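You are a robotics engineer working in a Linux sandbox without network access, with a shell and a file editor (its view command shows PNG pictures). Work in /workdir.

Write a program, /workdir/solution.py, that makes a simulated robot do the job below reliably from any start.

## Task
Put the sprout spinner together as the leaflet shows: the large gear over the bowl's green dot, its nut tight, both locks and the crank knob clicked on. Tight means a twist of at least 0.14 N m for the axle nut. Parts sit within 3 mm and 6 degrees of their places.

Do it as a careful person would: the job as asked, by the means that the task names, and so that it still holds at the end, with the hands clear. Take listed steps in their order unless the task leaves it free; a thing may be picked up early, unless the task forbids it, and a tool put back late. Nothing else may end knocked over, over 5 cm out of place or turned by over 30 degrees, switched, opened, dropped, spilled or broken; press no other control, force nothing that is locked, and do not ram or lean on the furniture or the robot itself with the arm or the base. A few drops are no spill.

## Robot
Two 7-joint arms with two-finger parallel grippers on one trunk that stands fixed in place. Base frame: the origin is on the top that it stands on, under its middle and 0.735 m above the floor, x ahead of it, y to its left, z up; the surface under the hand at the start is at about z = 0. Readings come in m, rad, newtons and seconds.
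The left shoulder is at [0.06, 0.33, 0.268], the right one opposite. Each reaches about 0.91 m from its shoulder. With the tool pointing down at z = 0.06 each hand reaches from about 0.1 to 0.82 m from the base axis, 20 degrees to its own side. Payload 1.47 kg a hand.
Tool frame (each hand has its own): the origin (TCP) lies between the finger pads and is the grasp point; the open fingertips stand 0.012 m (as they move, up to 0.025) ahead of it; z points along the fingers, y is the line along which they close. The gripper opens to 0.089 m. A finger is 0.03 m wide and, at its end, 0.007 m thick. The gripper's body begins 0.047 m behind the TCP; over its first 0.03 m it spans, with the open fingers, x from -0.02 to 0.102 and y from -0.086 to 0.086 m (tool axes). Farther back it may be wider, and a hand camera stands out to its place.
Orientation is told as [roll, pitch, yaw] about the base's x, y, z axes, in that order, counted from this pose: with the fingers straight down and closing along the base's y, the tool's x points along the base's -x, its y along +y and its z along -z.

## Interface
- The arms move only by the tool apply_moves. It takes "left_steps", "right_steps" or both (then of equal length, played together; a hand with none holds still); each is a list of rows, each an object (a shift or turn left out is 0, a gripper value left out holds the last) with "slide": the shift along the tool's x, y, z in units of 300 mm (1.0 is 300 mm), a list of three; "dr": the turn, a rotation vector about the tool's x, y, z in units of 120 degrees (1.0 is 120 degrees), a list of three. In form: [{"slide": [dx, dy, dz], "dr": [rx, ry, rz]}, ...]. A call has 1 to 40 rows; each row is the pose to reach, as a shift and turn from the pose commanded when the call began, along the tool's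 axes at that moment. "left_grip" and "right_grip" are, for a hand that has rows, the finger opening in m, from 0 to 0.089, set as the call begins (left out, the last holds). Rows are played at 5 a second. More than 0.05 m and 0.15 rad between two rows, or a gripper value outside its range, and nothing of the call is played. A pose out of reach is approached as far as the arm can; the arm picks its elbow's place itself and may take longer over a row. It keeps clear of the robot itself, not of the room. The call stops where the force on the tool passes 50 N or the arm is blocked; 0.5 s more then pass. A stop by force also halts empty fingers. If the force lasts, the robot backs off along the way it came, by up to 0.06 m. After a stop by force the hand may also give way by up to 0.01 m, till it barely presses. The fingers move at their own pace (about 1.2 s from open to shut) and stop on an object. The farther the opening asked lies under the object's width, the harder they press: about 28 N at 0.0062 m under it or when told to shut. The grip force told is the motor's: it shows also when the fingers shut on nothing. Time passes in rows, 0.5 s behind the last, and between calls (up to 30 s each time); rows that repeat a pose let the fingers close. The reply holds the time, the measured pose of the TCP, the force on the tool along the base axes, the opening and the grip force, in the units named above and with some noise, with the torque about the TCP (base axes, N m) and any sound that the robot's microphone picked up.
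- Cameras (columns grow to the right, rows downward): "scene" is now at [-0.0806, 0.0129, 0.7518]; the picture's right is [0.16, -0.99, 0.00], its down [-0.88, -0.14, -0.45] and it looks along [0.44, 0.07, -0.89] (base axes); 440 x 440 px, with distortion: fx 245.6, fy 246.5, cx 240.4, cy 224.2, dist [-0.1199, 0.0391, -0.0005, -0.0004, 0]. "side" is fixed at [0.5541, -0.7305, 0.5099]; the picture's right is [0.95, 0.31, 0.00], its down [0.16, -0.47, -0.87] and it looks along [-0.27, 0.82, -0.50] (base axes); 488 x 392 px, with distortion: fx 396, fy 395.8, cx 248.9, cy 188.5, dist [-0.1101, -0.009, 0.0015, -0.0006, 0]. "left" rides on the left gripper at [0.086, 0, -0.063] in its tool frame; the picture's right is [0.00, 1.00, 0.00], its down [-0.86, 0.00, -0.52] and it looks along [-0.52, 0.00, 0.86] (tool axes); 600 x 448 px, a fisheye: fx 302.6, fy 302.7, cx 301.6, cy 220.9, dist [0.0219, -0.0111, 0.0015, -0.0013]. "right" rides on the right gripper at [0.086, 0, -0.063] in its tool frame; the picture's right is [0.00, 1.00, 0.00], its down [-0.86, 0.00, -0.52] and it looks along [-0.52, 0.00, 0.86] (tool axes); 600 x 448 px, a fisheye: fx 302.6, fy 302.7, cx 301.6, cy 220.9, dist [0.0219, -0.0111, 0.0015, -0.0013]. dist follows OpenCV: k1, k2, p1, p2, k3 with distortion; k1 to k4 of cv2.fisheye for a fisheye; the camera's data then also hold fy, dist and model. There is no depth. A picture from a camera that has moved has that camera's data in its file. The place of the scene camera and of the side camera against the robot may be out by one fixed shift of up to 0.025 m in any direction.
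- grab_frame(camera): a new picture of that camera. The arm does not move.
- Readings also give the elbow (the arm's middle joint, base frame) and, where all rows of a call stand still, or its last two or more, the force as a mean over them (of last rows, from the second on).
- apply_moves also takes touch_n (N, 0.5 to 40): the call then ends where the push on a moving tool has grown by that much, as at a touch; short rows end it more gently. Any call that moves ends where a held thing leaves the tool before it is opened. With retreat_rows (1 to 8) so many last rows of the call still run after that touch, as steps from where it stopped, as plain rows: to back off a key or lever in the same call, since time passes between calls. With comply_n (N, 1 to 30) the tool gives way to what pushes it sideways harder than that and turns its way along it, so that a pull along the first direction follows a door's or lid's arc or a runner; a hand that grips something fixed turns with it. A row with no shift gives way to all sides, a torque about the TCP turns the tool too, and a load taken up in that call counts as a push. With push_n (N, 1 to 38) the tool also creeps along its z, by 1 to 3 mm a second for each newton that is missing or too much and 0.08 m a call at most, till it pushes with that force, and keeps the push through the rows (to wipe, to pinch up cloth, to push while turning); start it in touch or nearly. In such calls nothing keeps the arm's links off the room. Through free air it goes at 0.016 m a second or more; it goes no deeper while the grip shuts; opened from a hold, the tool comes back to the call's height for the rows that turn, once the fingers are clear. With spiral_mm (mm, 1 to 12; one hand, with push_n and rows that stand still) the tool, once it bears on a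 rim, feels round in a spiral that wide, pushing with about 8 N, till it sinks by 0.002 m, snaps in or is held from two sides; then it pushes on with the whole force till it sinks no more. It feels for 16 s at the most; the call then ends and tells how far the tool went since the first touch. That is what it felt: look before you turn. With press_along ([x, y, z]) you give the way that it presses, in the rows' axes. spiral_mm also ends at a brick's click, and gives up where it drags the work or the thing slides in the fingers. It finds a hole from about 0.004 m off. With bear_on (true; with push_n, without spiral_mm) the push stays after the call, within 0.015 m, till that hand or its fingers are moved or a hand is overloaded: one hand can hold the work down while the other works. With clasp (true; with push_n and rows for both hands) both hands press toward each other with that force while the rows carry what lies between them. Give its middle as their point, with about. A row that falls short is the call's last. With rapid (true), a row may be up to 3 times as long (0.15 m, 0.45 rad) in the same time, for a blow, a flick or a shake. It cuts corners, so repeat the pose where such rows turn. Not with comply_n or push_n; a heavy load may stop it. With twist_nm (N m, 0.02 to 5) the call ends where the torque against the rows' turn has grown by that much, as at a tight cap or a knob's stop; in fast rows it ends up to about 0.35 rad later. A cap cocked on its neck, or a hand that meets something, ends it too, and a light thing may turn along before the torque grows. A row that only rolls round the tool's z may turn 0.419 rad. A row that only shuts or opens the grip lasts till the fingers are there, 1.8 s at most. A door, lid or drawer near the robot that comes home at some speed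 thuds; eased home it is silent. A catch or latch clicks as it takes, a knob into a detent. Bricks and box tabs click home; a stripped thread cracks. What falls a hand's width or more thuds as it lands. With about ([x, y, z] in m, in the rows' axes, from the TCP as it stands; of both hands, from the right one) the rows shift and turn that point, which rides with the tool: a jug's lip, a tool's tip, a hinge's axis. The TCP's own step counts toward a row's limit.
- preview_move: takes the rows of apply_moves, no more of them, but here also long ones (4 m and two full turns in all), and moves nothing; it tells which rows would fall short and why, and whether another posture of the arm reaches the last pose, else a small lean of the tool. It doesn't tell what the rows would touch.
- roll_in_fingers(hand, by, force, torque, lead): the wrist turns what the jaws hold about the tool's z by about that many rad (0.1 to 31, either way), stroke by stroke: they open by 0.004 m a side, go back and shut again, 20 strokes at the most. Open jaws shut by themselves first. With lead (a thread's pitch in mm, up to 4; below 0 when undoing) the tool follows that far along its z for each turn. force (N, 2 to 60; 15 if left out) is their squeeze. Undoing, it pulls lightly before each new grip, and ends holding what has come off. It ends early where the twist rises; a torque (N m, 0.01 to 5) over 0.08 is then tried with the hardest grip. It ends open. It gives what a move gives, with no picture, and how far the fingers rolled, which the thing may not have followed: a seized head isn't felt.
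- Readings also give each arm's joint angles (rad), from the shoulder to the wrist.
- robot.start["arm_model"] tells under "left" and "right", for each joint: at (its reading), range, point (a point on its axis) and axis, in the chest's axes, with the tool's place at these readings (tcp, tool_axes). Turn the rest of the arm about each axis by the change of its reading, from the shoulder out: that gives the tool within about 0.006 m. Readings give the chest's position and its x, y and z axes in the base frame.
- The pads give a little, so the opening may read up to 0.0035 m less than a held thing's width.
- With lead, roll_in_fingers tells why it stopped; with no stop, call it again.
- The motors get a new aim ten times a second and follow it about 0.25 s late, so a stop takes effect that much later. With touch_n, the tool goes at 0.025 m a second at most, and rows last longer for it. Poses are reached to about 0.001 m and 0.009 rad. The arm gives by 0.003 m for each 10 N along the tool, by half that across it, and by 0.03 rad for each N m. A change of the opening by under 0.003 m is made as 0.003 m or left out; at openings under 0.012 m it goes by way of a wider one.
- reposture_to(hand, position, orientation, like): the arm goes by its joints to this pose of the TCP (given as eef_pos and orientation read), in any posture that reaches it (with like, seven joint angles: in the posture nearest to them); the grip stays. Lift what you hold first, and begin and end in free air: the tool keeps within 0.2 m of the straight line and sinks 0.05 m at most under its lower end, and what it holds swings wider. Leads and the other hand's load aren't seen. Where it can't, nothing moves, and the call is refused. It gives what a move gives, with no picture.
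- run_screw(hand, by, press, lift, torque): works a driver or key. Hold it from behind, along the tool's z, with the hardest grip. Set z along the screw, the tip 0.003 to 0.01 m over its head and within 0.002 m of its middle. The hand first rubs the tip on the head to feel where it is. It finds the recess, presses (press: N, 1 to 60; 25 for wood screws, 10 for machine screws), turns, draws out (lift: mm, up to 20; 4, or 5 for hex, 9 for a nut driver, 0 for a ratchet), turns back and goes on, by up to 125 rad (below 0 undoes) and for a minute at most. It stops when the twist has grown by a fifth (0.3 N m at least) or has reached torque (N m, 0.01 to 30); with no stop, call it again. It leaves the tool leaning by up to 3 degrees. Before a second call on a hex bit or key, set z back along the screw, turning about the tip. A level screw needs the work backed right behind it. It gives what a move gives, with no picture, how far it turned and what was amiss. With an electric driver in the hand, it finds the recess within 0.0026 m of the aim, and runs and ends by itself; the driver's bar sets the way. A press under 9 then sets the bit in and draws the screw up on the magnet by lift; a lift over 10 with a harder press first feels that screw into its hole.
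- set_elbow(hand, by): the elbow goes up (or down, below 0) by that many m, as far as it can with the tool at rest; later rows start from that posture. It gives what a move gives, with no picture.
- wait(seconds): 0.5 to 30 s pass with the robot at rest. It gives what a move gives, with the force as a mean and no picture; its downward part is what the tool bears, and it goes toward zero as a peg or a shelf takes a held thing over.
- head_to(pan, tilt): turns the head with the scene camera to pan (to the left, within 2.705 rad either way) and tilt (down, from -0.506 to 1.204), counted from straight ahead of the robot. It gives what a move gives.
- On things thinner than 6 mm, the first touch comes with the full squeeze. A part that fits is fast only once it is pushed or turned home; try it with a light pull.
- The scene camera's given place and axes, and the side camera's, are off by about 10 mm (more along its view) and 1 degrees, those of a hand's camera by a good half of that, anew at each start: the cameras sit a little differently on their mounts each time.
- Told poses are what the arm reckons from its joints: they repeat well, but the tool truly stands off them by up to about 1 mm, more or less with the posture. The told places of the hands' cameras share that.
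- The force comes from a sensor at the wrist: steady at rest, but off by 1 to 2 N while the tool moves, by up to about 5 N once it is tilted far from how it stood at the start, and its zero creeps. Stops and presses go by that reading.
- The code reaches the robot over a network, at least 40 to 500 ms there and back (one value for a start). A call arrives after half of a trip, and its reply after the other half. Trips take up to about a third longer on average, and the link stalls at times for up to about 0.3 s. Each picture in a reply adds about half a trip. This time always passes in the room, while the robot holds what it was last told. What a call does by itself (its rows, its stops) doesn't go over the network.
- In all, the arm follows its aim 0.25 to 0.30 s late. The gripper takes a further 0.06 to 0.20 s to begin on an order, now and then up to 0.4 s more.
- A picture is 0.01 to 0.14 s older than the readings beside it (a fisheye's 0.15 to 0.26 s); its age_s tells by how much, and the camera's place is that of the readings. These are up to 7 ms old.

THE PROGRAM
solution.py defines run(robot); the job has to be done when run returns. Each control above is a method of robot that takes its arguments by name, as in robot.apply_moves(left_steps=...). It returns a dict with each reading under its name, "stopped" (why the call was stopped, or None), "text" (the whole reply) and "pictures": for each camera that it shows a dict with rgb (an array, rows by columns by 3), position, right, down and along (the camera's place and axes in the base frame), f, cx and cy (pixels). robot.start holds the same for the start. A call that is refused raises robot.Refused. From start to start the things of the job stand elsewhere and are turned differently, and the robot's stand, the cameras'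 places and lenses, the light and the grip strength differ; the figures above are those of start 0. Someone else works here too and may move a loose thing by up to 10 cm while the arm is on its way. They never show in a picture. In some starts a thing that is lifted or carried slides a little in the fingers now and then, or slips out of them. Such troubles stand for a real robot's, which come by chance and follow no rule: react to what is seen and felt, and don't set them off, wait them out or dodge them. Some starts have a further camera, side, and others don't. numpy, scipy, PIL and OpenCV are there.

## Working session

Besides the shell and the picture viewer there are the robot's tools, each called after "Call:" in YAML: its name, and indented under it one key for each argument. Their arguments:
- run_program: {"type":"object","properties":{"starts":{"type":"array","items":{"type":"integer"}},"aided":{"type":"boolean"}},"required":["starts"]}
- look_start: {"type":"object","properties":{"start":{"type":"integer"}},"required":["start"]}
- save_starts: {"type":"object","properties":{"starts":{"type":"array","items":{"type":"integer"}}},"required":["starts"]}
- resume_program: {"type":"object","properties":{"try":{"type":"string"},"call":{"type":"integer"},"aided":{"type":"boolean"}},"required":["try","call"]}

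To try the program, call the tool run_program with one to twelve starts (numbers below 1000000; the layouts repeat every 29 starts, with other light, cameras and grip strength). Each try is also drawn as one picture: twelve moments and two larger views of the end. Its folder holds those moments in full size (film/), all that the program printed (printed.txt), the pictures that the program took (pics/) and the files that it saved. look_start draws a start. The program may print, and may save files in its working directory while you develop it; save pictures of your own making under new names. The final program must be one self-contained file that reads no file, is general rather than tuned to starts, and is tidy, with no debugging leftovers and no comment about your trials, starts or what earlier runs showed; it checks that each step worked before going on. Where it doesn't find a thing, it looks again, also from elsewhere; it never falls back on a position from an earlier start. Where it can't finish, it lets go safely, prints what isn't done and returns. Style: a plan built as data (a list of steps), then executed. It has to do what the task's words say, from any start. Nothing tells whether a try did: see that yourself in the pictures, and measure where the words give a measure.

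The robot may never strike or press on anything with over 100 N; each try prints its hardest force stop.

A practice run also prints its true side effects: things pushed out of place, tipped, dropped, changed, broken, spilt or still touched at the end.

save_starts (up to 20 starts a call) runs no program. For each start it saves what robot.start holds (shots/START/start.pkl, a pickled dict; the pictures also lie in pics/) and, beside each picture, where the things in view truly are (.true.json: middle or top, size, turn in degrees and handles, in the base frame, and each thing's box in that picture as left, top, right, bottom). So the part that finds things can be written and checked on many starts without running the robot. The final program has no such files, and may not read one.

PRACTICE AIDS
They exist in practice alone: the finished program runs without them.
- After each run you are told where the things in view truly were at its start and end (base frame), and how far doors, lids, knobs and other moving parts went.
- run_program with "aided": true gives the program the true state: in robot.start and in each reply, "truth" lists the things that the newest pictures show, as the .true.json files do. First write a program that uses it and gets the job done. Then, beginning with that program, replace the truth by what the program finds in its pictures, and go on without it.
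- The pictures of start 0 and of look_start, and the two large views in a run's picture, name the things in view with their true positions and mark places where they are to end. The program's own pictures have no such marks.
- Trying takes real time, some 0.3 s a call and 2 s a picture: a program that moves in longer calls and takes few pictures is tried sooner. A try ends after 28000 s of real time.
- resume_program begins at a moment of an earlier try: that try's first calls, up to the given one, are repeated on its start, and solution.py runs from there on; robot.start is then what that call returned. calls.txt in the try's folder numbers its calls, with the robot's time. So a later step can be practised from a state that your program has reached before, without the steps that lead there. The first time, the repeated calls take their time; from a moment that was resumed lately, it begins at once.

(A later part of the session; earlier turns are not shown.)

Call:
run_program:
  starts: [140,141,142,143,144,145,146,147,148,149,150,151]
  aided: false

```text
start 140: the program ran to its end; ended at 990 s after 456 calls; force stops 0; side effects: none; picture: runs/030_start140/film.png
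truly, at the start (base frame, m): spinner bowl middle [0.272, -0.03, 0.052], turned -101.0 degrees; spinner basket middle [0.184, 0.195, 0.04], turned 99.0 degrees; drive disc middle [0.207, 0.446, 0.031], turned -173.0 degrees; spinner lid middle [0.377, -0.307, 0.024], turned -98.0 degrees; small gear middle [0.414, 0.366, 0.02], turned 1.0 degrees; large gear middle [0.207, -0.251, 0.021], turned -12.0 degrees; lid lock middle [0.483, 0.226, 0.009], turned 101.0 degrees; lid lock middle [0.301, -0.449, 0.02], turned -143.0 degrees; axle nut middle [0.259, -0.439, 0.023], turned -121.0 degrees; black crank knob middle [0.261, -0.337, 0.02], turned 143.0 degrees; sprout spinner leaflet middle [0.61, 0.014, 0.133], turned -91.0 degrees; spinner parts board middle [0.321, 0.297, 0.005], turned -90.0 degrees; spinner parts board middle [0.315, -0.319, 0.005], turned -98.0 degrees
truly, at the end (base frame, m): spinner bowl middle [0.262, -0.033, 0.052], turned -101.0 degrees; spinner basket middle [0.262, -0.034, 0.04], turned 112.0 degrees; drive disc middle [0.262, -0.034, 0.087], turned 131.0 degrees; spinner lid middle [0.262, -0.033, 0.1], turned -101.0 degrees; small gear middle [0.262, -0.034, 0.1], turned -114.0 degrees; large gear middle [0.215, -0.023, 0.101], turned -19.0 degrees; lid lock middle [0.28, 0.057, 0.101], turned -91.0 degrees; lid lock middle [0.244, -0.124, 0.101], turned -15.0 degrees; axle nut middle [0.215, -0.024, 0.118], turned 57.0 degrees; black crank knob middle [0.24, -0.032, 0.12], turned 2.0 degrees; spinner parts board middle [0.321, 0.297, 0.005], turned -90.0 degrees
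click the second lock on: the fingers met something on their way to the lock
click the second lock on: the fingers met something on their way to the lock
click the knob onto the crank pin: the fingers did not shut on the knob as they should
The spinner is put together.

start 141: the program ran to its end; ended at 804 s after 352 calls; force stops 0; side effects: none; picture: runs/030_start141/film.png
truly, at the start (base frame, m): spinner bowl middle [0.316, 0.289, 0.052], turned -89.0 degrees; spinner basket middle [0.187, 0.526, 0.04], turned 76.0 degrees; drive disc middle [0.309, 0.75, 0.03], turned 79.0 degrees; spinner lid middle [0.374, 0.033, 0.024], turned -93.0 degrees; small gear middle [0.355, 0.508, 0.02], turned 154.0 degrees; large gear middle [0.155, 0.135, 0.018], turned 54.0 degrees; lid lock middle [0.433, 0.49, 0.02], turned 140.0 degrees; lid lock middle [0.309, -0.136, 0.01], turned 67.0 degrees; axle nut middle [0.239, -0.078, 0.023], turned 19.0 degrees; black crank knob middle [0.336, -0.099, 0.019], turned 36.0 degrees; spinner parts board middle [0.311, 0.585, 0.005], turned -85.0 degrees; spinner parts board middle [0.313, 0.016, 0.005], turned -93.0 degrees; sprout spinner leaflet middle [0.602, 0.294, 0.133], turned -89.0 degrees
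truly, at the end (base frame, m): spinner bowl middle [0.314, 0.292, 0.052], turned -92.0 degrees; spinner basket middle [0.314, 0.292, 0.04], turned -1.0 degrees; drive disc middle [0.314, 0.292, 0.087], turned 72.0 degrees; spinner lid middle [0.314, 0.292, 0.1], turned -92.0 degrees; small gear middle [0.314, 0.292, 0.1], turned 132.0 degrees; large gear middle [0.265, 0.294, 0.101], turned 124.0 degrees; lid lock middle [0.31, 0.2, 0.101], turned 120.0 degrees; lid lock middle [0.318, 0.384, 0.101], turned 56.0 degrees; axle nut middle [0.265, 0.294, 0.118], turned 69.0 degrees; black crank knob middle [0.251, 0.316, 0.12], turned 84.0 degrees; sprout spinner leaflet middle [0.602, 0.294, 0.133], turned -89.0 degrees
The spinner is put together.

start 142: the program ran to its end; ended at 890 s after 414 calls; force stops 0; side effects: none; picture: runs/030_start142/film.png
truly, at the start (base frame, m): spinner bowl middle [0.29, 0.107, 0.052], turned -90.0 degrees; spinner basket middle [0.229, 0.299, 0.04], turned -90.0 degrees; drive disc middle [0.375, 0.518, 0.032], turned -26.0 degrees; spinner lid middle [0.409, -0.248, 0.024], turned 178.0 degrees; small gear middle [0.209, 0.555, 0.01], turned -180.0 degrees; large gear middle [0.405, -0.096, 0.021], turned 78.0 degrees; lid lock middle [0.42, 0.304, 0.02], turned -151.0 degrees; lid lock middle [0.24, -0.057, 0.01], turned -76.0 degrees; axle nut middle [0.263, -0.399, 0.013], turned 12.0 degrees; black crank knob middle [0.309, -0.13, 0.02], turned 25.0 degrees; spinner parts board middle [0.328, 0.377, 0.005], turned -91.0 degrees; sprout spinner leaflet middle [0.607, 0.103, 0.133], turned -89.0 degrees; spinner parts board middle [0.328, -0.223, 0.005], turned -91.0 degrees
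truly, at the end (base frame, m): spinner bowl middle [0.289, 0.107, 0.052], turned -91.0 degrees; spinner basket middle [0.289, 0.107, 0.04], turned -119.0 degrees; drive disc middle [0.289, 0.107, 0.087], turned -99.0 degrees; spinner lid middle [0.288, 0.107, 0.1], turned -91.0 degrees; small gear middle [0.289, 0.107, 0.1], turned 22.0 degrees; large gear middle [0.24, 0.108, 0.101], turned 128.0 degrees; lid lock middle [0.29, 0.199, 0.101], turned 174.0 degrees; lid lock middle [0.288, 0.015, 0.101], turned -76.0 degrees; axle nut middle [0.24, 0.108, 0.118], turned -26.0 degrees; black crank knob middle [0.224, 0.129, 0.12], turned 153.0 degrees; spinner parts board middle [0.328, -0.223, 0.005], turned -91.0 degrees; sprout spinner leaflet middle [0.607, 0.103, 0.133], turned -89.0 degrees
take the hands clear: the robot finds no way for the left arm
The spinner is put together.

start 143: the program ran to its end; ended at 1041 s after 470 calls; force stops 0; side effects: none; picture: runs/030_start143/film.png
truly, at the start (base frame, m): spinner bowl middle [0.341, -0.083, 0.052], turned -86.0 degrees; spinner basket middle [0.16, 0.145, 0.038], turned 30.0 degrees; drive disc middle [0.463, 0.276, 0.033], turned -160.0 degrees; spinner lid middle [0.378, -0.404, 0.024], turned -76.0 degrees; small gear middle [0.384, 0.063, 0.015], turned -108.0 degrees; large gear middle [0.187, -0.366, 0.02], turned 145.0 degrees; lid lock middle [0.353, 0.252, 0.02], turned -65.0 degrees; lid lock middle [0.393, -0.246, 0.01], turned 158.0 degrees; axle nut middle [0.207, -0.468, 0.023], turned -109.0 degrees; black crank knob middle [0.171, -0.271, 0.01], turned -139.0 degrees; sprout spinner leaflet middle [0.617, -0.136, 0.133], turned -92.0 degrees; spinner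 parts board middle [0.322, 0.205, 0.005], turned -84.0 degrees; spinner parts board middle [0.34, -0.42, 0.005], turned -90.0 degrees
truly, at the end (base frame, m): spinner bowl middle [0.341, -0.083, 0.052], turned -86.0 degrees; spinner basket middle [0.34, -0.083, 0.04], turned 96.0 degrees; drive disc middle [0.34, -0.083, 0.087], turned 159.0 degrees; spinner lid middle [0.34, -0.083, 0.1], turned -85.0 degrees; small gear middle [0.34, -0.083, 0.1], turned 31.0 degrees; large gear middle [0.293, -0.087, 0.101], turned 42.0 degrees; lid lock middle [0.334, 0.009, 0.101], turned -64.0 degrees; lid lock middle [0.348, -0.175, 0.101], turned 146.0 degrees; axle nut middle [0.292, -0.087, 0.118], turned -14.0 degrees; black crank knob middle [0.312, -0.069, 0.12], turned 62.0 degrees
basket onto the centre pin: the basket slipped out of the fingers
large gear onto the axle: the large gear slipped out of the fingers
The spinner is put together.

start 144: the program ran to its end; ended at 988 s after 451 calls; force stops 0; side effects: none; picture: runs/030_start144/film.png
truly, at the start (base frame, m): spinner bowl middle [0.311, 0.091, 0.052], turned -90.0 degrees; spinner basket middle [0.166, 0.47, 0.037], turned -4.0 degrees; drive disc middle [0.395, 0.526, 0.032], turned 31.0 degrees; spinner lid middle [0.392, -0.208, 0.024], turned -88.0 degrees; small gear middle [0.277, 0.232, 0.015], turned 117.0 degrees; large gear middle [0.217, -0.135, 0.021], turned 49.0 degrees; lid lock middle [0.504, 0.41, 0.01], turned 163.0 degrees; lid lock middle [0.22, -0.287, 0.02], turned 56.0 degrees; axle nut middle [0.205, -0.327, 0.023], turned -168.0 degrees; black crank knob middle [0.377, -0.051, 0.01], turned 32.0 degrees; sprout spinner leaflet middle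 [0.621, 0.084, 0.133], turned -92.0 degrees; spinner parts board middle [0.342, 0.382, 0.005], turned -88.0 degrees; spinner parts board middle [0.333, -0.23, 0.005], turned -88.0 degrees
truly, at the end (base frame, m): spinner bowl middle [0.311, 0.091, 0.052], turned -91.0 degrees; spinner basket middle [0.311, 0.092, 0.04], turned -100.0 degrees; drive disc middle [0.311, 0.092, 0.087], turned -51.0 degrees; spinner lid middle [0.311, 0.091, 0.1], turned -91.0 degrees; small gear middle [0.311, 0.092, 0.1], turned 65.0 degrees; large gear middle [0.263, 0.092, 0.101], turned 10.0 degrees; lid lock middle [0.312, 0.183, 0.101], turned 52.0 degrees; lid lock middle [0.31, -0.001, 0.101], turned 95.0 degrees; axle nut middle [0.263, 0.092, 0.118], turned -113.0 degrees; black crank knob middle [0.288, 0.097, 0.12], turned 20.0 degrees; spinner parts board middle [0.333, -0.23, 0.005], turned -88.0 degrees; spinner parts board middle [0.342, 0.382, 0.005], turned -88.0 degrees; sprout spinner leaflet middle [0.621, 0.084, 0.133], turned -92.0 degrees
lid on, its axle over the green dot: the fingers did not shut on the lid as they should
screw the nut tight: the nut is no longer where it was
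click the knob onto the crank pin: the fingers met something on their way to the knob
The spinner is put together.

start 145: the program ran to its end; ended at 936 s after 378 calls; force stops 0; side effects: none; picture: runs/030_start145/film.png
truly, at the start (base frame, m): spinner bowl middle [0.293, 0.073, 0.052], turned -105.0 degrees; spinner basket middle [0.29, 0.355, 0.04], turned 76.0 degrees; drive disc middle [0.438, 0.525, 0.033], turned -84.0 degrees; spinner lid middle [0.385, -0.193, 0.024], turned -92.0 degrees; small gear middle [0.304, 0.23, 0.01], turned 129.0 degrees; large gear middle [0.198, -0.144, 0.021], turned -102.0 degrees; lid lock middle [0.165, 0.459, 0.01], turned -115.0 degrees; lid lock middle [0.212, -0.284, 0.02], turned 116.0 degrees; axle nut middle [0.326, -0.377, 0.013], turned -44.0 degrees; black crank knob middle [0.208, -0.236, 0.02], turned -7.0 degrees; sprout spinner leaflet middle [0.615, 0.069, 0.133], turned -91.0 degrees; spinner parts board middle [0.34, 0.4, 0.005], turned -90.0 degrees; spinner parts board middle [0.325, -0.211, 0.005], turned -92.0 degrees
truly, at the end (base frame, m): spinner bowl middle [0.294, 0.074, 0.052], turned -105.0 degrees; spinner basket middle [0.294, 0.074, 0.04], turned 19.0 degrees; drive disc middle [0.294, 0.074, 0.087], turned -167.0 degrees; spinner lid middle [0.294, 0.073, 0.1], turned -105.0 degrees; small gear middle [0.293, 0.074, 0.1], turned -107.0 degrees; large gear middle [0.248, 0.085, 0.101], turned -39.0 degrees; lid lock middle [0.317, 0.163, 0.101], turned 175.0 degrees; lid lock middle [0.27, -0.015, 0.101], turned 137.0 degrees; axle nut middle [0.247, 0.086, 0.118], turned -8.0 degrees; black crank knob middle [0.268, 0.069, 0.12], turned -40.0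 degrees; spinner parts board middle [0.325, -0.211, 0.005], turned -92.0 degrees; napkin middle [0.281, -0.494, 0.022], its own corners [[0.389, -0.496, 0.006], [0.291, -0.458, 0.001], [0.171, -0.468, 0.001], [0.26, -0.552, 0.001]], 16% lying open
The spinner is put together.

start 146: the program ran to its end; ended at 841 s after 362 calls; force stops 0; side effects: none; picture: runs/030_start146/film.png
truly, at the start (base frame, m): spinner bowl middle [0.292, -0.126, 0.052], turned -89.0 degrees; spinner basket middle [0.222, 0.097, 0.04], turned -12.0 degrees; drive disc middle [0.463, 0.287, 0.033], turned -40.0 degrees; spinner lid middle [0.489, -0.428, 0.024], turned -171.0 degrees; small gear middle [0.336, 0.05, 0.01], turned -148.0 degrees; large gear middle [0.236, -0.296, 0.021], turned 68.0 degrees; lid lock middle [0.346, 0.299, 0.02], turned -11.0 degrees; lid lock middle [0.296, -0.586, 0.01], turned 60.0 degrees; axle nut middle [0.22, -0.383, 0.023], turned 100.0 degrees; black crank knob middle [0.283, -0.414, 0.02], turned 147.0 degrees; spinner parts board middle [0.344, 0.2, 0.005], turned -90.0 degrees; sprout spinner leaflet middle [0.619, -0.103, 0.133], turned -93.0 degrees; spinner parts board middle [0.337, -0.409, 0.005], turned -93.0 degrees
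truly, at the end (base frame, m): spinner bowl middle [0.289, -0.126, 0.052], turned -90.0 degrees; spinner basket middle [0.289, -0.126, 0.04], turned -89.0 degrees; drive disc middle [0.289, -0.126, 0.087], turned -134.0 degrees; spinner lid middle [0.289, -0.126, 0.1], turned -89.0 degrees; small gear middle [0.29, -0.126, 0.1], turned 105.0 degrees; large gear middle [0.241, -0.127, 0.101], turned 114.0 degrees; lid lock middle [0.288, -0.034, 0.101], turned 54.0 degrees; lid lock middle [0.29, -0.218, 0.101], turned -170.0 degrees; axle nut middle [0.241, -0.127, 0.118], turned -166.0 degrees; black crank knob middle [0.231, -0.104, 0.12], turned 79.0 degrees; spinner parts board middle [0.344, 0.2, 0.005], turned -90.0 degrees
The spinner is put together.

start 147: the program ran to its end; ended at 1052 s after 437 calls; force stops 0; side effects: none; picture: runs/030_start147/film.png
truly, at the start (base frame, m): spinner bowl middle [0.312, 0.093, 0.052], turned -83.0 degrees; spinner basket middle [0.237, 0.348, 0.04], turned -101.0 degrees; drive disc middle [0.427, 0.496, 0.033], turned -34.0 degrees; spinner lid middle [0.376, -0.166, 0.024], turned -73.0 degrees; small gear middle [0.464, 0.192, 0.01], turned 134.0 degrees; large gear middle [0.163, -0.153, 0.016], turned -76.0 degrees; lid lock middle [0.167, 0.2, 0.01], turned -51.0 degrees; lid lock middle [0.172, -0.255, 0.01], turned -120.0 degrees; axle nut middle [0.385, -0.404, 0.013], turned 62.0 degrees; black crank knob middle [0.46, -0.011, 0.01], turned -151.0 degrees; sprout spinner leaflet middle [0.618, 0.117, 0.133], turned -87.0 degrees; spinner parts board middle [0.312, 0.395, 0.005], turned -101.0 degrees; spinner parts board middle [0.34, -0.22, 0.005], turned -90.0 degrees
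truly, at the end (base frame, m): spinner bowl middle [0.311, 0.093, 0.052], turned -84.0 degrees; spinner basket middle [0.311, 0.093, 0.04], turned -148.0 degrees; drive disc middle [0.311, 0.094, 0.087], turned -116.0 degrees; spinner lid middle [0.311, 0.094, 0.1], turned -84.0 degrees; small gear middle [0.311, 0.093, 0.1], turned -172.0 degrees; large gear middle [0.263, 0.088, 0.101], turned -93.0 degrees; lid lock middle [0.321, 0.002, 0.101], turned -22.0 degrees; lid lock middle [0.302, 0.185, 0.101], turned -140.0 degrees; axle nut middle [0.263, 0.088, 0.118], turned 51.0 degrees; black crank knob middle [0.262, 0.062, 0.12], turned -57.0 degrees
The spinner is put together.

start 148: the program ran to its end; ended at 1072 s after 426 calls; force stops 0; side effects: none; picture: runs/030_start148/film.png
truly, at the start (base frame, m): spinner bowl middle [0.348, -0.209, 0.052], turned -74.0 degrees; spinner basket middle [0.197, 0.078, 0.04], turned 69.0 degrees; drive disc middle [0.378, 0.291, 0.032], turned -101.0 degrees; spinner lid middle [0.427, -0.571, 0.024], turned -8.0 degrees; small gear middle [0.149, 0.209, 0.017], turned 42.0 degrees; large gear middle [0.205, -0.404, 0.019], turned 151.0 degrees; lid lock middle [0.485, 0.13, 0.01], turned -48.0 degrees; lid lock middle [0.275, -0.712, 0.01], turned 65.0 degrees; axle nut middle [0.19, -0.296, 0.013], turned -47.0 degrees; black crank knob middle [0.19, -0.556, 0.019], turned -41.0 degrees; spinner parts board middle [0.32, 0.137, 0.005], turned -81.0 degrees; sprout spinner leaflet middle [0.61, -0.232, 0.133], turned -87.0 degrees
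truly, at the end (base frame, m): spinner bowl middle [0.349, -0.209, 0.052], turned -74.0 degrees; spinner basket middle [0.349, -0.209, 0.04], turned -30.0 degrees; drive disc middle [0.349, -0.209, 0.087], turned 146.0 degrees; spinner lid middle [0.349, -0.209, 0.1], turned -74.0 degrees; small gear middle [0.349, -0.209, 0.1], turned -34.0 degrees; large gear middle [0.302, -0.222, 0.101], turned -178.0 degrees; lid lock middle [0.324, -0.121, 0.101], turned -108.0 degrees; lid lock middle [0.373, -0.298, 0.101], turned 67.0 degrees; axle nut middle [0.302, -0.222, 0.118], turned -23.0 degrees; black crank knob middle [0.276, -0.223, 0.12], turned 173.0 degrees; spinner parts board middle [0.32, 0.137, 0.005], turned -81.0 degrees; spinner parts board middle [0.322, -0.544, 0.005], turned -90.0 degrees; sprout spinner leaflet middle [0.61, -0.232, 0.133], turned -87.0 degrees
small gear onto the shaft: the fingers did not shut on the small gear as they should
The right hand stays near the spinner.
The spinner is put together.

start 149: the program ran to its end; ended at 1062 s after 477 calls; force stops 0; side effects: none; picture: runs/030_start149/film.png
truly, at the start (base frame, m): spinner bowl middle [0.294, -0.213, 0.052], turned -86.0 degrees; spinner basket middle [0.22, 0.033, 0.04], turned 180.0 degrees; drive disc middle [0.215, 0.229, 0.03], turned -75.0 degrees; spinner lid middle [0.421, -0.586, 0.024], turned -62.0 degrees; small gear middle [0.444, -0.011, 0.02], turned -109.0 degrees; large gear middle [0.143, -0.463, 0.016], turned -109.0 degrees; lid lock middle [0.368, 0.032, 0.02], turned 28.0 degrees; lid lock middle [0.21, -0.589, 0.02], turned -103.0 degrees; axle nut middle [0.461, -0.328, 0.013], turned -105.0 degrees; black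 crank knob middle [0.344, -0.412, 0.019], turned -135.0 degrees; spinner parts board middle [0.323, 0.074, 0.005], turned -88.0 degrees; sprout spinner leaflet middle [0.622, -0.194, 0.133], turned -92.0 degrees; spinner parts board middle [0.324, -0.5, 0.005], turned -92.0 degrees
truly, at the end (base frame, m): spinner bowl middle [0.203, -0.208, 0.052], turned -86.0 degrees; spinner basket middle [0.203, -0.208, 0.04], turned 9.0 degrees; drive disc middle [0.203, -0.209, 0.087], turned -41.0 degrees; spinner lid middle [0.203, -0.208, 0.1], turned -86.0 degrees; small gear middle [0.203, -0.209, 0.1], turned 141.0 degrees; large gear middle [0.155, -0.212, 0.101], turned -13.0 degrees; lid lock middle [0.197, -0.116, 0.101], turned -17.0 degrees; lid lock middle [0.209, -0.3, 0.101], turned -69.0 degrees; axle nut middle [0.461, -0.328, 0.013], turned -105.0 degrees; black crank knob middle [0.344, -0.412, 0.019], turned -135.0 degrees; spinner parts board middle [0.324, -0.5, 0.005], turned -92.0 degrees; sprout spinner leaflet middle [0.622, -0.194, 0.133], turned -92.0 degrees; spinner parts board middle [0.323, 0.074, 0.005], turned -88.0 degrees
calibrate the hand cameras: the bowl is lost: the left camera does not show it where it was
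screw the nut tight: no grip on the nut leads to its seat
screw the nut tight: no grip on the nut leads to its seat
screw the nut tight: no grip on the nut leads to its seat
screw the nut tight: no grip on the nut leads to its seat
screw the nut tight: no grip on the nut leads to its seat
screw the nut tight: no grip on the nut leads to its seat
screw the nut tight: no grip on the nut leads to its seat
screw the nut tight: no grip on the nut leads to its seat
screw the nut tight: no grip on the nut leads to its seat
screw the nut tight: no grip on the nut leads to its seat
Not done: screw the nut tight; click the knob onto the crank pin; take the hands clear

start 150: the program ran to its end; ended at 1638 s after 880 calls; force stops 0; side effects: none; picture: runs/030_start150/film.png
truly, at the start (base frame, m): spinner bowl middle [0.341, -0.171, 0.052], turned -86.0 degrees; spinner basket middle [0.451, 0.204, 0.04], turned -58.0 degrees; drive disc middle [0.201, 0.233, 0.033], turned -108.0 degrees; spinner lid middle [0.4, -0.5, 0.024], turned -90.0 degrees; small gear middle [0.442, 0.022, 0.02], turned -107.0 degrees; large gear middle [0.161, -0.433, 0.016], turned 152.0 degrees; lid lock middle [0.156, -0.006, 0.01], turned 154.0 degrees; lid lock middle [0.249, -0.699, 0.01], turned -16.0 degrees; axle nut middle [0.442, -0.321, 0.013], turned 69.0 degrees; black crank knob middle [0.318, -0.35, 0.01], turned 167.0 degrees; spinner parts board middle [0.338, 0.116, 0.005], turned -92.0 degrees; sprout spinner leaflet middle [0.617, -0.187, 0.133], turned -91.0 degrees
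truly, at the end (base frame, m): spinner bowl middle [0.333, -0.177, 0.052], turned -95.0 degrees; spinner basket middle [0.333, -0.177, 0.04], turned -150.0 degrees; drive disc middle [0.333, -0.177, 0.087], turned -73.0 degrees; spinner lid middle [0.333, -0.177, 0.1], turned -95.0 degrees; small gear middle [0.333, -0.177, 0.1], turned -5.0 degrees; large gear middle [0.285, -0.173, 0.101], turned 155.0 degrees; lid lock middle [0.325, -0.268, 0.101], turned 136.0 degrees; lid lock middle [0.341, -0.085, 0.101], turned -32.0 degrees; axle nut middle [0.442, -0.321, 0.013], turned 69.0 degrees; black crank knob middle [0.318, -0.35, 0.01], turned 167.0 degrees; sprout spinner leaflet middle [0.617, -0.187, 0.133], turned -91.0 degrees; spinner parts board middle [0.338, 0.116, 0.005], turned -92.0 degrees; spinner parts board middle [0.34, -0.52, 0.005], turned -90.0 degrees
basket onto the centre pin: the basket slipped out of the fingers
large gear onto the axle: the large gear slipped out of the fingers
large gear onto the axle: the large gear slipped out of the fingers
large gear onto the axle: the large gear does not sit in its place
large gear onto the axle: the large gear does not go onto its seat
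large gear onto the axle: the large gear does not sit in its place
large gear onto the axle: the large gear does not sit in its place
large gear onto the axle: no grip on the large gear leads to its seat
large gear onto the axle: the large gear does not sit in its place
large gear onto the axle: the large gear does not go onto its seat
large gear onto the axle: the large gear does not sit in its place
Not done: large gear onto the axle; screw the nut tight; click the knob onto the crank pin; take the hands clear

start 151: the program ran to its end; ended at 907 s after 415 calls; force stops 0; side effects: none; picture: runs/030_start151/film.png
truly, at the start (base frame, m): spinner bowl middle [0.34, -0.023, 0.052], turned -123.0 degrees; spinner basket middle [0.188, 0.22, 0.04], turned 176.0 degrees; drive disc middle [0.454, 0.335, 0.033], turned 92.0 degrees; spinner lid middle [0.438, -0.354, 0.024], turned 168.0 degrees; small gear middle [0.225, 0.458, 0.01], turned 98.0 degrees; large gear middle [0.24, -0.23, 0.021], turned -93.0 degrees; lid lock middle [0.179, 0.122, 0.01], turned -176.0 degrees; lid lock middle [0.155, -0.21, 0.009], turned -93.0 degrees; axle nut middle [0.321, -0.508, 0.013], turned 27.0 degrees; black crank knob middle [0.151, -0.388, 0.013], turned 136.0 degrees; sprout spinner leaflet middle [0.624, -0.007, 0.133], turned -91.0 degrees; spinner parts board middle [0.32, -0.32, 0.005], turned -93.0 degrees; spinner parts board middle [0.33, 0.293, 0.005], turned -89.0 degrees
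truly, at the end (base frame, m): spinner bowl middle [0.331, -0.02, 0.052], turned -127.0 degrees; spinner basket middle [0.331, -0.021, 0.04], turned 174.0 degrees; drive disc middle [0.331, -0.02, 0.087], turned 0.0 degrees; spinner lid middle [0.331, -0.02, 0.1], turned -127.0 degrees; small gear middle [0.331, -0.02, 0.1], turned -118.0 degrees; large gear middle [0.293, 0.009, 0.101], turned -17.0 degrees; lid lock middle [0.387, 0.053, 0.101], turned -175.0 degrees; lid lock middle [0.276, -0.093, 0.101], turned -72.0 degrees; axle nut middle [0.293, 0.009, 0.118], turned 44.0 degrees; black crank knob middle [0.318, 0.001, 0.12], turned -13.0 degrees; spinner parts board middle [0.33, 0.293, 0.005], turned -89.0 degrees; sprout spinner leaflet middle [0.624, -0.007, 0.133], turned -91.0 degrees
The spinner is put together.
```

View /workdir/runs/030_start150/film.png

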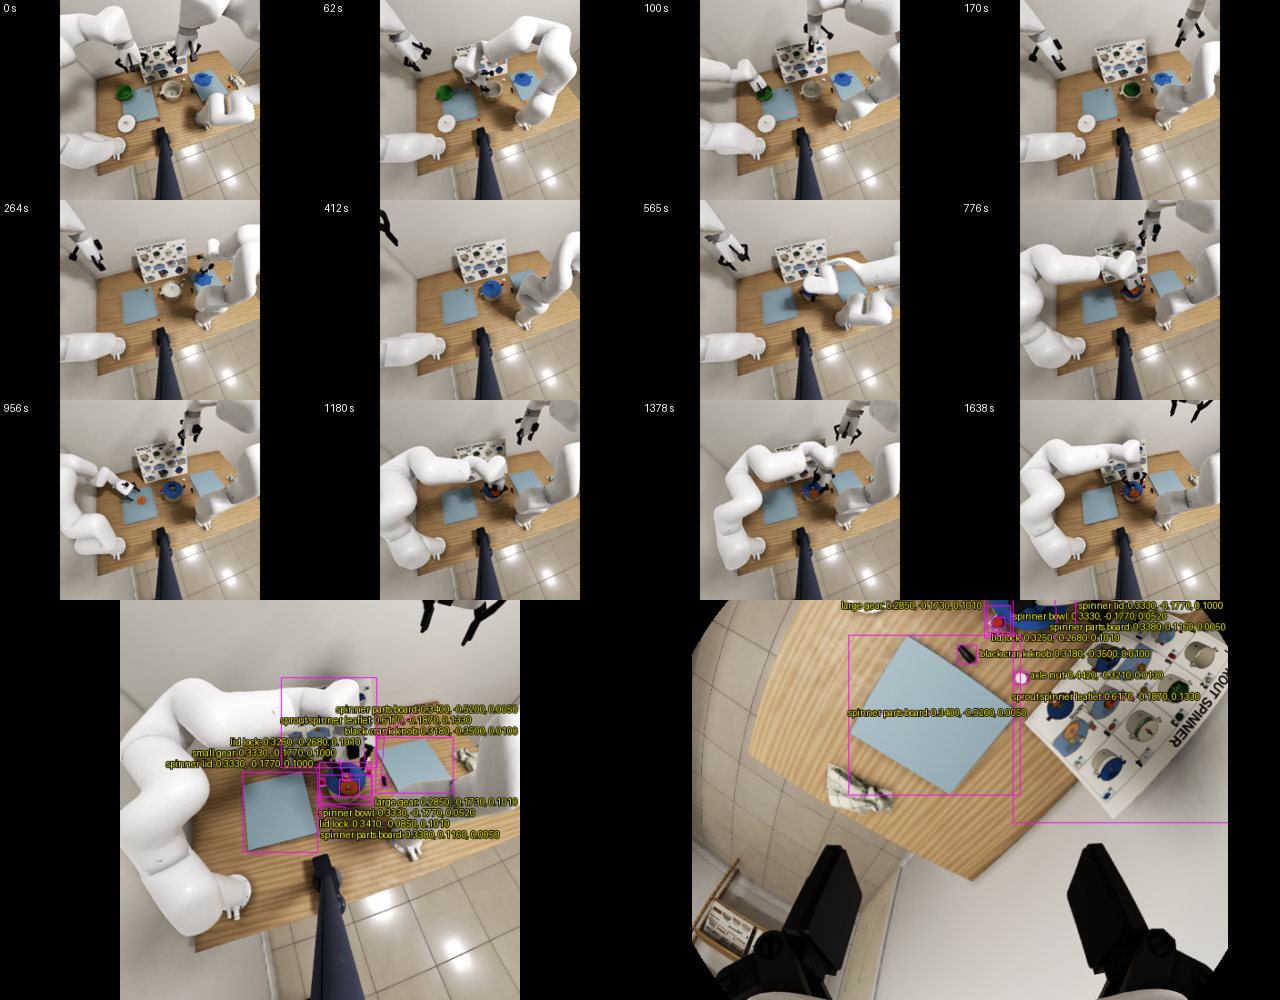

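View /workdir/runs/030_start149/film.png

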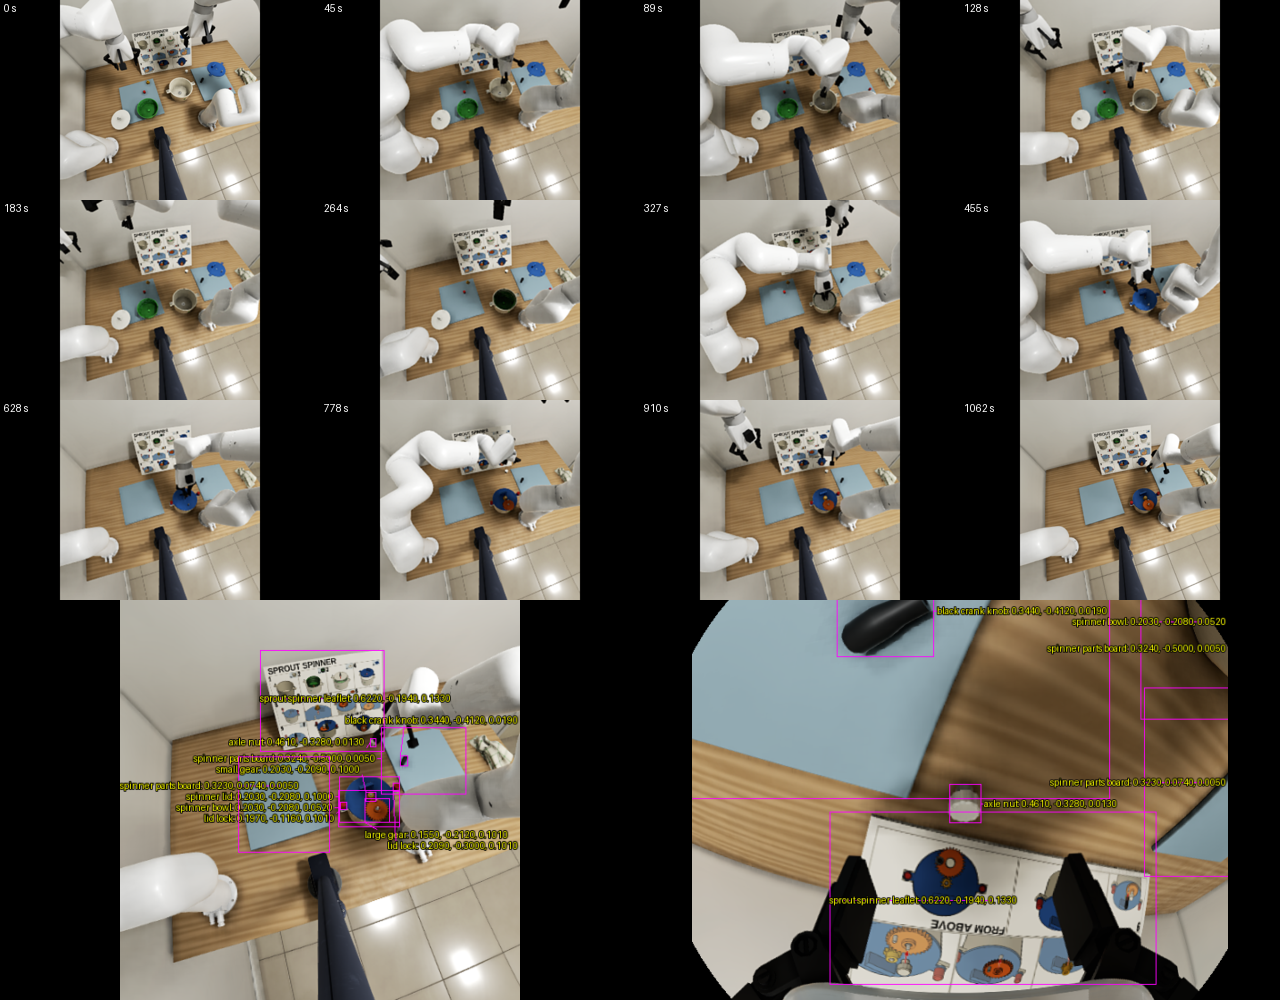

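```bash
cd /workdir; ls runs/030_start150 runs/030_start150/pics | head -20; ls runs/030_start150/pics | wc -l; sed -n 1,5p runs/030_start150/calls.txt | cut -c1-250; cat dev/rec.py dev/dbg.py dev/E.py
```

```text
runs/030_start150:
calls.txt
film
film.png
pics
printed.txt
solution.py

runs/030_start150/pics:
000_left.json
000_left.png
000_right.json
000_right.png
000_scene.json
000_scene.png
000_side.json
000_side.png
004_left.json
004_left.png
006_left.json
320
1 1.2 s apply_moves
2 2.0 s apply_moves
3 3.3 s reposture_to
4 3.4 s grab_frame
5 4.8 s reposture_to
import pickle as _pickle, time as _time, os as _os, builtins as _builtins
_log = open('log.txt', 'w', buffering=1)
def log(*a): _builtins.print(*a, file=_log)


class Recorder:
    """Practice only: logs every call and keeps every picture with the readings beside it."""
    def __init__(self, robot):
        self.robot, self.Refused, self.start, self.n = robot, robot.Refused, robot.start, 0
        self.last, self.tag, self.shots, self.t0 = robot.start, '', 0, _time.time()
        self.calls = open('calls.pkl', 'wb')
    def __getattr__(self, name):
        def call(**k):
            short = {a: (len(v) if a.endswith('steps') else np.round(v, 4).tolist() if not isinstance(v, (str, bool)) else v) for a, v in k.items() if a not in ('position', 'orientation', 'like')}
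            self.n += 1
            try: r = getattr(self.robot, name)(**k)
            except self.Refused as e:
                log(f'  #{self.n} REFUSED', name, short, e); _pickle.dump((self.n, name, k, str(e)), self.calls); self.calls.flush(); raise
            _pickle.dump((self.n, name, k, {a: v for a, v in r.items() if a != 'pictures'}), self.calls); self.calls.flush()
            if name == 'grab_frame':
                if r.get('truth'): self.on_truth(r['truth'])
                self.shots += 1
                _pickle.dump({'pic': r['pictures'][k['camera']], 'cam': k['camera'], 'truth': r.get('truth'), 'tag': self.tag, 'state': self.state(),
                              'read': {a: v for a, v in self.last.items() if a not in ('pictures', 'arm_model')}}, open(f'v{self.n:04d}.pkl', 'wb'))
                log(f'  #{self.n} snap {k["camera"]} {self.tag}')
            elif name == 'preview_move':
                if 'every row' not in r['text']: log(f'  #{self.n} preview', short, r['text'][:400].replace('\n', ' | '))
            else:
                self.last = r; h = k.get('hand') or ('left' if 'left_steps' in k else 'right')
                known = ('time', 'chest', 'head pan', 'left_', 'right_', 'stops so far', 'left joints allow', 'right joints allow')
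                extra = [l for l in r['text'].split('\n') if not l.startswith(known)]
                f = lambda a, s=1, d=1: np.round(np.array(r[h + '_' + a]) * s, d).tolist()
                log(f'  #{self.n} t={r["time"]:.1f} w={_time.time() - self.t0:.0f} {name[:6]} {short} p{f("eef_pos", 1000)} F{f("contact_force")} M{f("moment", 1, 2)} gap {f("finger_gap", 1000)} q{f("joint angles", 1, 2)}', *extra)
            return r
        return call
# ---- practice only: tracing
_R = None
_NAMES = {'bowl': 'spinner bowl', 'basket': 'spinner basket', 'drive disc': 'drive disc', 'lid': 'spinner lid', 'small gear': 'small gear',
          'large gear': 'large gear', 'lock': 'lid lock', 'nut': 'axle nut', 'knob': 'black crank knob'}
_truth = {}
def _vs(thing, T=None):
    T = thing.pose if T is None else T
    mid = carry(T, thing.kind.middle); s = f'{thing.kind.name} mid{np.round(mid * 1000, 1).tolist()} tilt {tilt_of(T) / DEG:.1f} yaw {yaw_of(T) / DEG:.1f}'
    c = [t for t in _truth.get('t', []) if t['name'].startswith(_NAMES.get(thing.kind.name, '?'))]
    if c:
        t = min(c, key=lambda t: length(np.array(t.get('centre', t.get('middle', [9, 9, 9]))) - mid))
        if 'centre' in t: s += f" ERR{np.round((carry(T, Z * (thing.kind.skin[:, 2].max() / 2)) - t['centre']) * 1000, 1).tolist()} ttilt {t.get('tilt', 0)} tyaw {t.get('yaw')}"
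    return s
def _trace(name, after=None, owner=None):
    f = getattr(owner, name) if owner else globals()[name]
    def g(*a, **k):
        old = _R.tag; _R.tag = name if not owner else old; t0 = _time.process_time()
        if not owner: log(f'> {name}', *[x.kind.name for x in a if hasattr(x, 'kind')], *[x.name for x in a if isinstance(x, Arm)])
        try: r = f(*a, **k)
        except Trouble as e:
            log(f'< {name} TROUBLE {e}'); raise
        finally: _R.tag = old
        if after: log(f'< {name} cpu {_time.process_time() - t0:.1f}', after(r, *a, **k))
        return r
    g.__name__ = name
    if owner: setattr(owner, name, g)
    else: globals()[name] = g
    return g
def _grip(r, space, thing, seat):
    arm, band, tool, site = r; g = inverse(thing.pose) @ tool; k = thing.kind
    c = carry(inverse(g), np.array([*band.at, np.mean(band.z)]) * MM)
    return (f"{arm.name} {'SPARE ' * k.bands.index(band)}a{math.atan2(-(g[:3, 2] @ np.cross(g[:3, 1], Z)), -g[2, 2]) / DEG:.0f} u{c[0] * 1000:.0f} d{(fingertip(band.shut) - c[2]) * 1000:.1f} "
            f"t{tilt_of(tool @ spin(X, math.pi)) / DEG:.0f} " + ('SEAT' if site is seat else f'RELAY{tilt_of(site.pose) / DEG:.0f} {np.round(place_of(site.pose), 3).tolist()}'))
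_fits = []
_fit0 = fit
def fit(*a, **k):
    r = _fit0(*a, **k); _fits.append(r); del _fits[:-9]; return r
def _last(): return f'q {_fits[-1].quality:.2f} seen {_fits[-1].share_seen:.2f}'
_refine0 = refine
def refine(kind, T, views, leeway, **k):
    r = _refine0(kind, T, views, leeway, **k)
    if _R.tag in ('inspect', 'find_spinner', 'find_crank_pin') and (_R.tag != 'inspect' or leeway[2] < MM): log(f'   refine q {r.quality:.2f} seen {r.share_seen:.2f}', _vs(Thing(kind, r.pose)))
    return r
_hold0 = check_hold
def check_hold(arm, view):
    h0 = arm.hold; _fits.clear(); _hold0(arm, view); d = untwist(inverse(h0) @ arm.hold)
    log('< check_hold', f'q {_fits[0].quality:.2f} seen {_fits[0].share_seen:.2f} far {max(f.quality for f in _fits[1:]):.2f}', 'change', np.round(np.r_[d[:3] * 1000, d[3:] / DEG], 1).tolist(), _vs(arm.load))
_marks0 = mark_evidence
def mark_evidence(kind, T, views):
    r = _marks0(kind, T, views)
    if _R.tag == 'find_crank_pin': log('   marks', np.round(np.sort(r[1])[-3:], 2).tolist())
    return r
_snap0 = Workspace.snap
def _snap(space, arm):
    _R.state = lambda: {'parts': [(t.kind.name, t.pose) for t in space.parts], 'mounted': [space.parts.index(t) for t in space.mounted],
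                        'boards': [(b.kind.solids[0].core, b.pose) for b in space.boards],
                        'loads': [(space.parts.index(a.load) if a.load else None, a.hold) for a in space.arms],
                        'offsets': [a.camera.offset for a in space.arms], 'fallen': [t.fallen for t in space.parts]}
    return _snap0(space, arm)
Workspace.snap = _snap
_trace('chart_table', lambda r, space: ''.join('\n     ' + _vs(t) for t in space.parts))
_trace('calibrate', lambda r, space, arm, bowl: f'{np.round(untwist(arm.camera.mount) * 1000, 1).tolist()}')
_trace('locate', lambda r, space, thing: _vs(thing))
_trace('best_nearby', lambda r, space, thing, views: f'q {r.quality:.2f} ' + _vs(thing, r.pose))
_trace('next_move', _grip)
_trace('pick_up', lambda r, space, thing, arm, band, tool: _last() + ' ' + _vs(thing))
_trace('check_spinner', lambda r, space, view: f'{r} ' + _last() + ' ' + _vs(spinner_body(space), _fits[-1].pose))
_trace('find_crank_pin', lambda r, space: _vs(space.mounted_part(LARGE_GEAR)))
_trace('calibrate_cameras', lambda r, space: f'{np.round(space.arms[0].camera.offset * 1000, 2).tolist()}')
_trace('inspect', lambda r, space, thing, seat: _vs(thing))
_trace('slide_on', lambda r, arm, seat, target: f'{r} short {(arm.load.pose[2, 3] - target[2, 3]) * 1000:.1f} off {np.round(place_of(arm.load.pose - target)[:2] * 1000, 1).tolist()}')
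for _n in ('put_down', 'carry_to', 'let_go', 'find_spinner', 'find_open_end', 'photograph_table', 'push_with_fingertips', 'lift_clear', 'give_up', 'recognise_aloft'): _trace(_n)
_trace('travel', owner=Workspace)
_carry_out0 = carry_out
class _P(_pickle.Pickler):
    def persistent_id(self, o):
        if isinstance(o, Kind) and o.name != 'board': return o.name
        if isinstance(o, Recorder): return 'robot'
class _U(_pickle.Unpickler):
    def persistent_load(self, i): return _R if i == 'robot' else next(k for k in (*PARTS, POLE, FLANGE, BOARD) if k.name == i)
    def find_class(self, m, n): return globals()[n] if n in ('Workspace', 'Link', 'Arm', 'Chain', 'Camera', 'Thing', 'Kind', 'Solid', 'Room', 'View', 'Band') else super().find_class(m, n)
def carry_out(space, step):
    i = PLAN.index(step); log(f'=== STEP {i} {step.text} call {_R.n} t={space.link.reading["time"]:.0f}'); _R.tag = step.action.__name__
    if i >= 3:
        try:
            keep = space.overview, space.link.reading, space.room.field
            space.overview, space.link.reading, space.room.field = [], {k: v for k, v in keep[1].items() if k != 'pictures'}, None
            _P(open(f'step{i}.pkl', 'wb')).dump(space)
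        except Exception as e: log('checkpoint failed', e)
        space.overview, space.link.reading, space.room.field = keep
    return _carry_out0(space, step)
def print(*a):
    import sys, traceback
    log('PRINT', *a); _builtins.print(*a); e = sys.exc_info()[1]
    if e is not None and not isinstance(e, Trouble): log('CRASH', traceback.format_exc()); _builtins.print('CRASH', traceback.format_exc(limit=-2))
PLAN = [Step(s.text, globals()[s.action.__name__] if s.action.__name__ != 'g' else s.action, s.arguments) for s in PLAN]
_run0 = run
def run(robot):
    global _R, PLAN
    import sys, types, traceback
    m = types.ModuleType(__name__); m.__dict__.update(globals()); sys.modules.setdefault(__name__, m)
    _R = Recorder(robot); _R.on_truth = lambda t: _truth.update(t=t)
    _pickle.dump(robot.start, open('start.pkl', 'wb'))
    try:
        if 'RESUME' not in globals(): return _run0(_R)
        space = _U(open(RESUME[0], 'rb')).load(); space.link.reading = robot.start
        space.room.field = (ndimage.distance_transform_edt(space.room.heights[..., None] <= np.arange(0, TALLEST + 0.2, CELL)) - 0.5) * CELL
        for step in PLAN[RESUME[1]:RESUME[2]]:
            if not carry_out(space, step): return print('not done')
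    except Exception:
        log(traceback.format_exc()); _builtins.print(traceback.format_exc(limit=-3))
    finally: log(f'=== END t={_R.last["time"]:.0f} wall {_time.time() - _R.t0:.0f}')
"""Replay of runs made with dbg.py."""
from D import *
import re as _re
BY={k.name:k for k in PARTS}
TN={'bowl': 'spinner bowl', 'basket': 'spinner basket', 'drive disc': 'drive disc', 'lid': 'spinner lid', 'small gear': 'small gear','large gear': 'large gear', 'lock': 'lid lock', 'nut': 'axle nut', 'knob': 'black crank knob'}
class Try:
    def __init__(s,name):
        d=s.dir=glob.glob('/workdir/runs/'+name.replace('_','_start'))[0]; s.name=name
        s.st=pickle.load(open(d+'/start.pkl' if os.path.exists(d+'/start.pkl') else f'/workdir/shots/{name.split("_")[1]}/start.pkl','rb'))
        s.w=w=Workspace(FakeRobot(s.st)); s.arms={a.name:a for a in w.arms}; s.log=open(d+'/log.txt').read(); s.cache={}
        s.calls=[(int(n),c,t.strip()) for n,c,t in _re.findall(r'#(\d+) snap (\w+) ?(.*)',s.log)]
        for h,a in s.arms.items(): View(s.st['pictures'][h],a.camera,w.start_balls).learn_cast(WORK_STRIP)
        for h,m in _re.findall(r'> calibrate (?:bowl )?(\w+)(?:(?!> calibrate).)*?< calibrate cpu \S+ (\[.*?\])',s.log,_re.S): s.arms[h].camera.mount=twist(np.array(eval(m))/1000)
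        o=_re.findall(r'< calibrate_cameras cpu \S+ (\[.*?\])',s.log)
        if o: w.arms[0].camera.offset=np.array(eval(o[-1]))/1000; w.arms[1].camera.offset=-w.arms[0].camera.offset
        s.survey=s.views('photograph_table')[:5]
        for v in s.survey: v.learn_cast(WORK_STRIP)
        w.overview=s.survey
    def view(s,k):
        if k not in s.cache:
            x=pickle.load(open(f'{s.dir}/v{k:04d}.pkl','rb')); s.w.link.reading=x['read']; a=s.arms[x['cam']]; v=View(x['pic'],a.camera,s.w.robot_balls())
            v.truth,v.tag,v.cam,v.k,v.tool,v.state=x['truth'],x['tag'],x['cam'],k,a.tool,x.get('state'); s.cache[k]=v
        return s.cache[k]
    def views(s,tag,cam=None): return [s.view(k) for k,c,t in s.calls if t.startswith(tag) and cam in (None,c)]
    def restore(s,v):
        """Puts the workspace into the state that it had when the view was taken."""
        st=v.state; w=s.w; w.parts=[Thing(BY[k],T) for k,T in st['parts']]; w.mounted=[w.parts[i] for i in st['mounted']]
        w.boards=[Thing(Kind('board','board',(rod(0,10,.5,core=c),)),T) for c,T in st['boards']]
        w.link.reading=pickle.load(open(f'{s.dir}/v{v.k:04d}.pkl','rb'))['read']
        for t,f in zip(w.parts,st.get('fallen',[])): t.fallen=f
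        for a,(i,h) in zip(w.arms,st['loads']): a.load,a.hold=(w.parts[i] if i is not None else None),h; a.band=a.load and a.load.kind.bands[0]
        return w
def true_of(v,kind,near=np.zeros(3)):
    c=[t for t in v.truth or [] if t['name']==TN[kind.name]]; return min(c,key=lambda t:length(t['centre']-near)) if c else None
def true_pose(v,kind,near=np.zeros(3)):
    t=true_of(v,kind,near); return pose(turn(Z,t['yaw']*DEG),[*t['centre'][:2],t['foot_top_z'][0]])
def cmap(v,name): return cv2.cvtColor(np.uint8(255*v.colour(name)*(.5+.5*v.seen)),cv2.COLOR_GRAY2BGR)
class _U(pickle.Unpickler):
    def persistent_load(s,i): return FakeRobot(None) if i=='robot' else next(k for k in (*PARTS,POLE,FLANGE,BOARD) if k.name==i)
    def find_class(s,m,n): return globals()[n] if n in ('Workspace','Link','Arm','Chain','Camera','Thing','Kind','Solid','Room','View','Band') else super().find_class(m,n)
def load_step(name,i):
    w=_U(open(glob.glob('/workdir/runs/'+name.replace('_','_start'))[0]+f'/step{i}.pkl','rb')).load()
    w.failures=0; w.room.rough=False; w.keep_out=np.array([[*a.base[:2],z,.084] for a in w.arms for z in np.linspace(.054,.268,7)]); [setattr(a,'dead_ends',[]) for a in w.arms]; w.room.field=(ndimage.distance_transform_edt(w.room.heights[...,None]<=np.arange(0,TALLEST+.2,CELL))-.5)*CELL
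    return w
def calls(name):
    f=open(glob.glob('/workdir/runs/'+name.replace('_','_start'))[0]+'/calls.pkl','rb'); o={}
    while True:
        try: x=pickle.load(f); o[x[0]]=x[1:]
        except EOFError: return o
```

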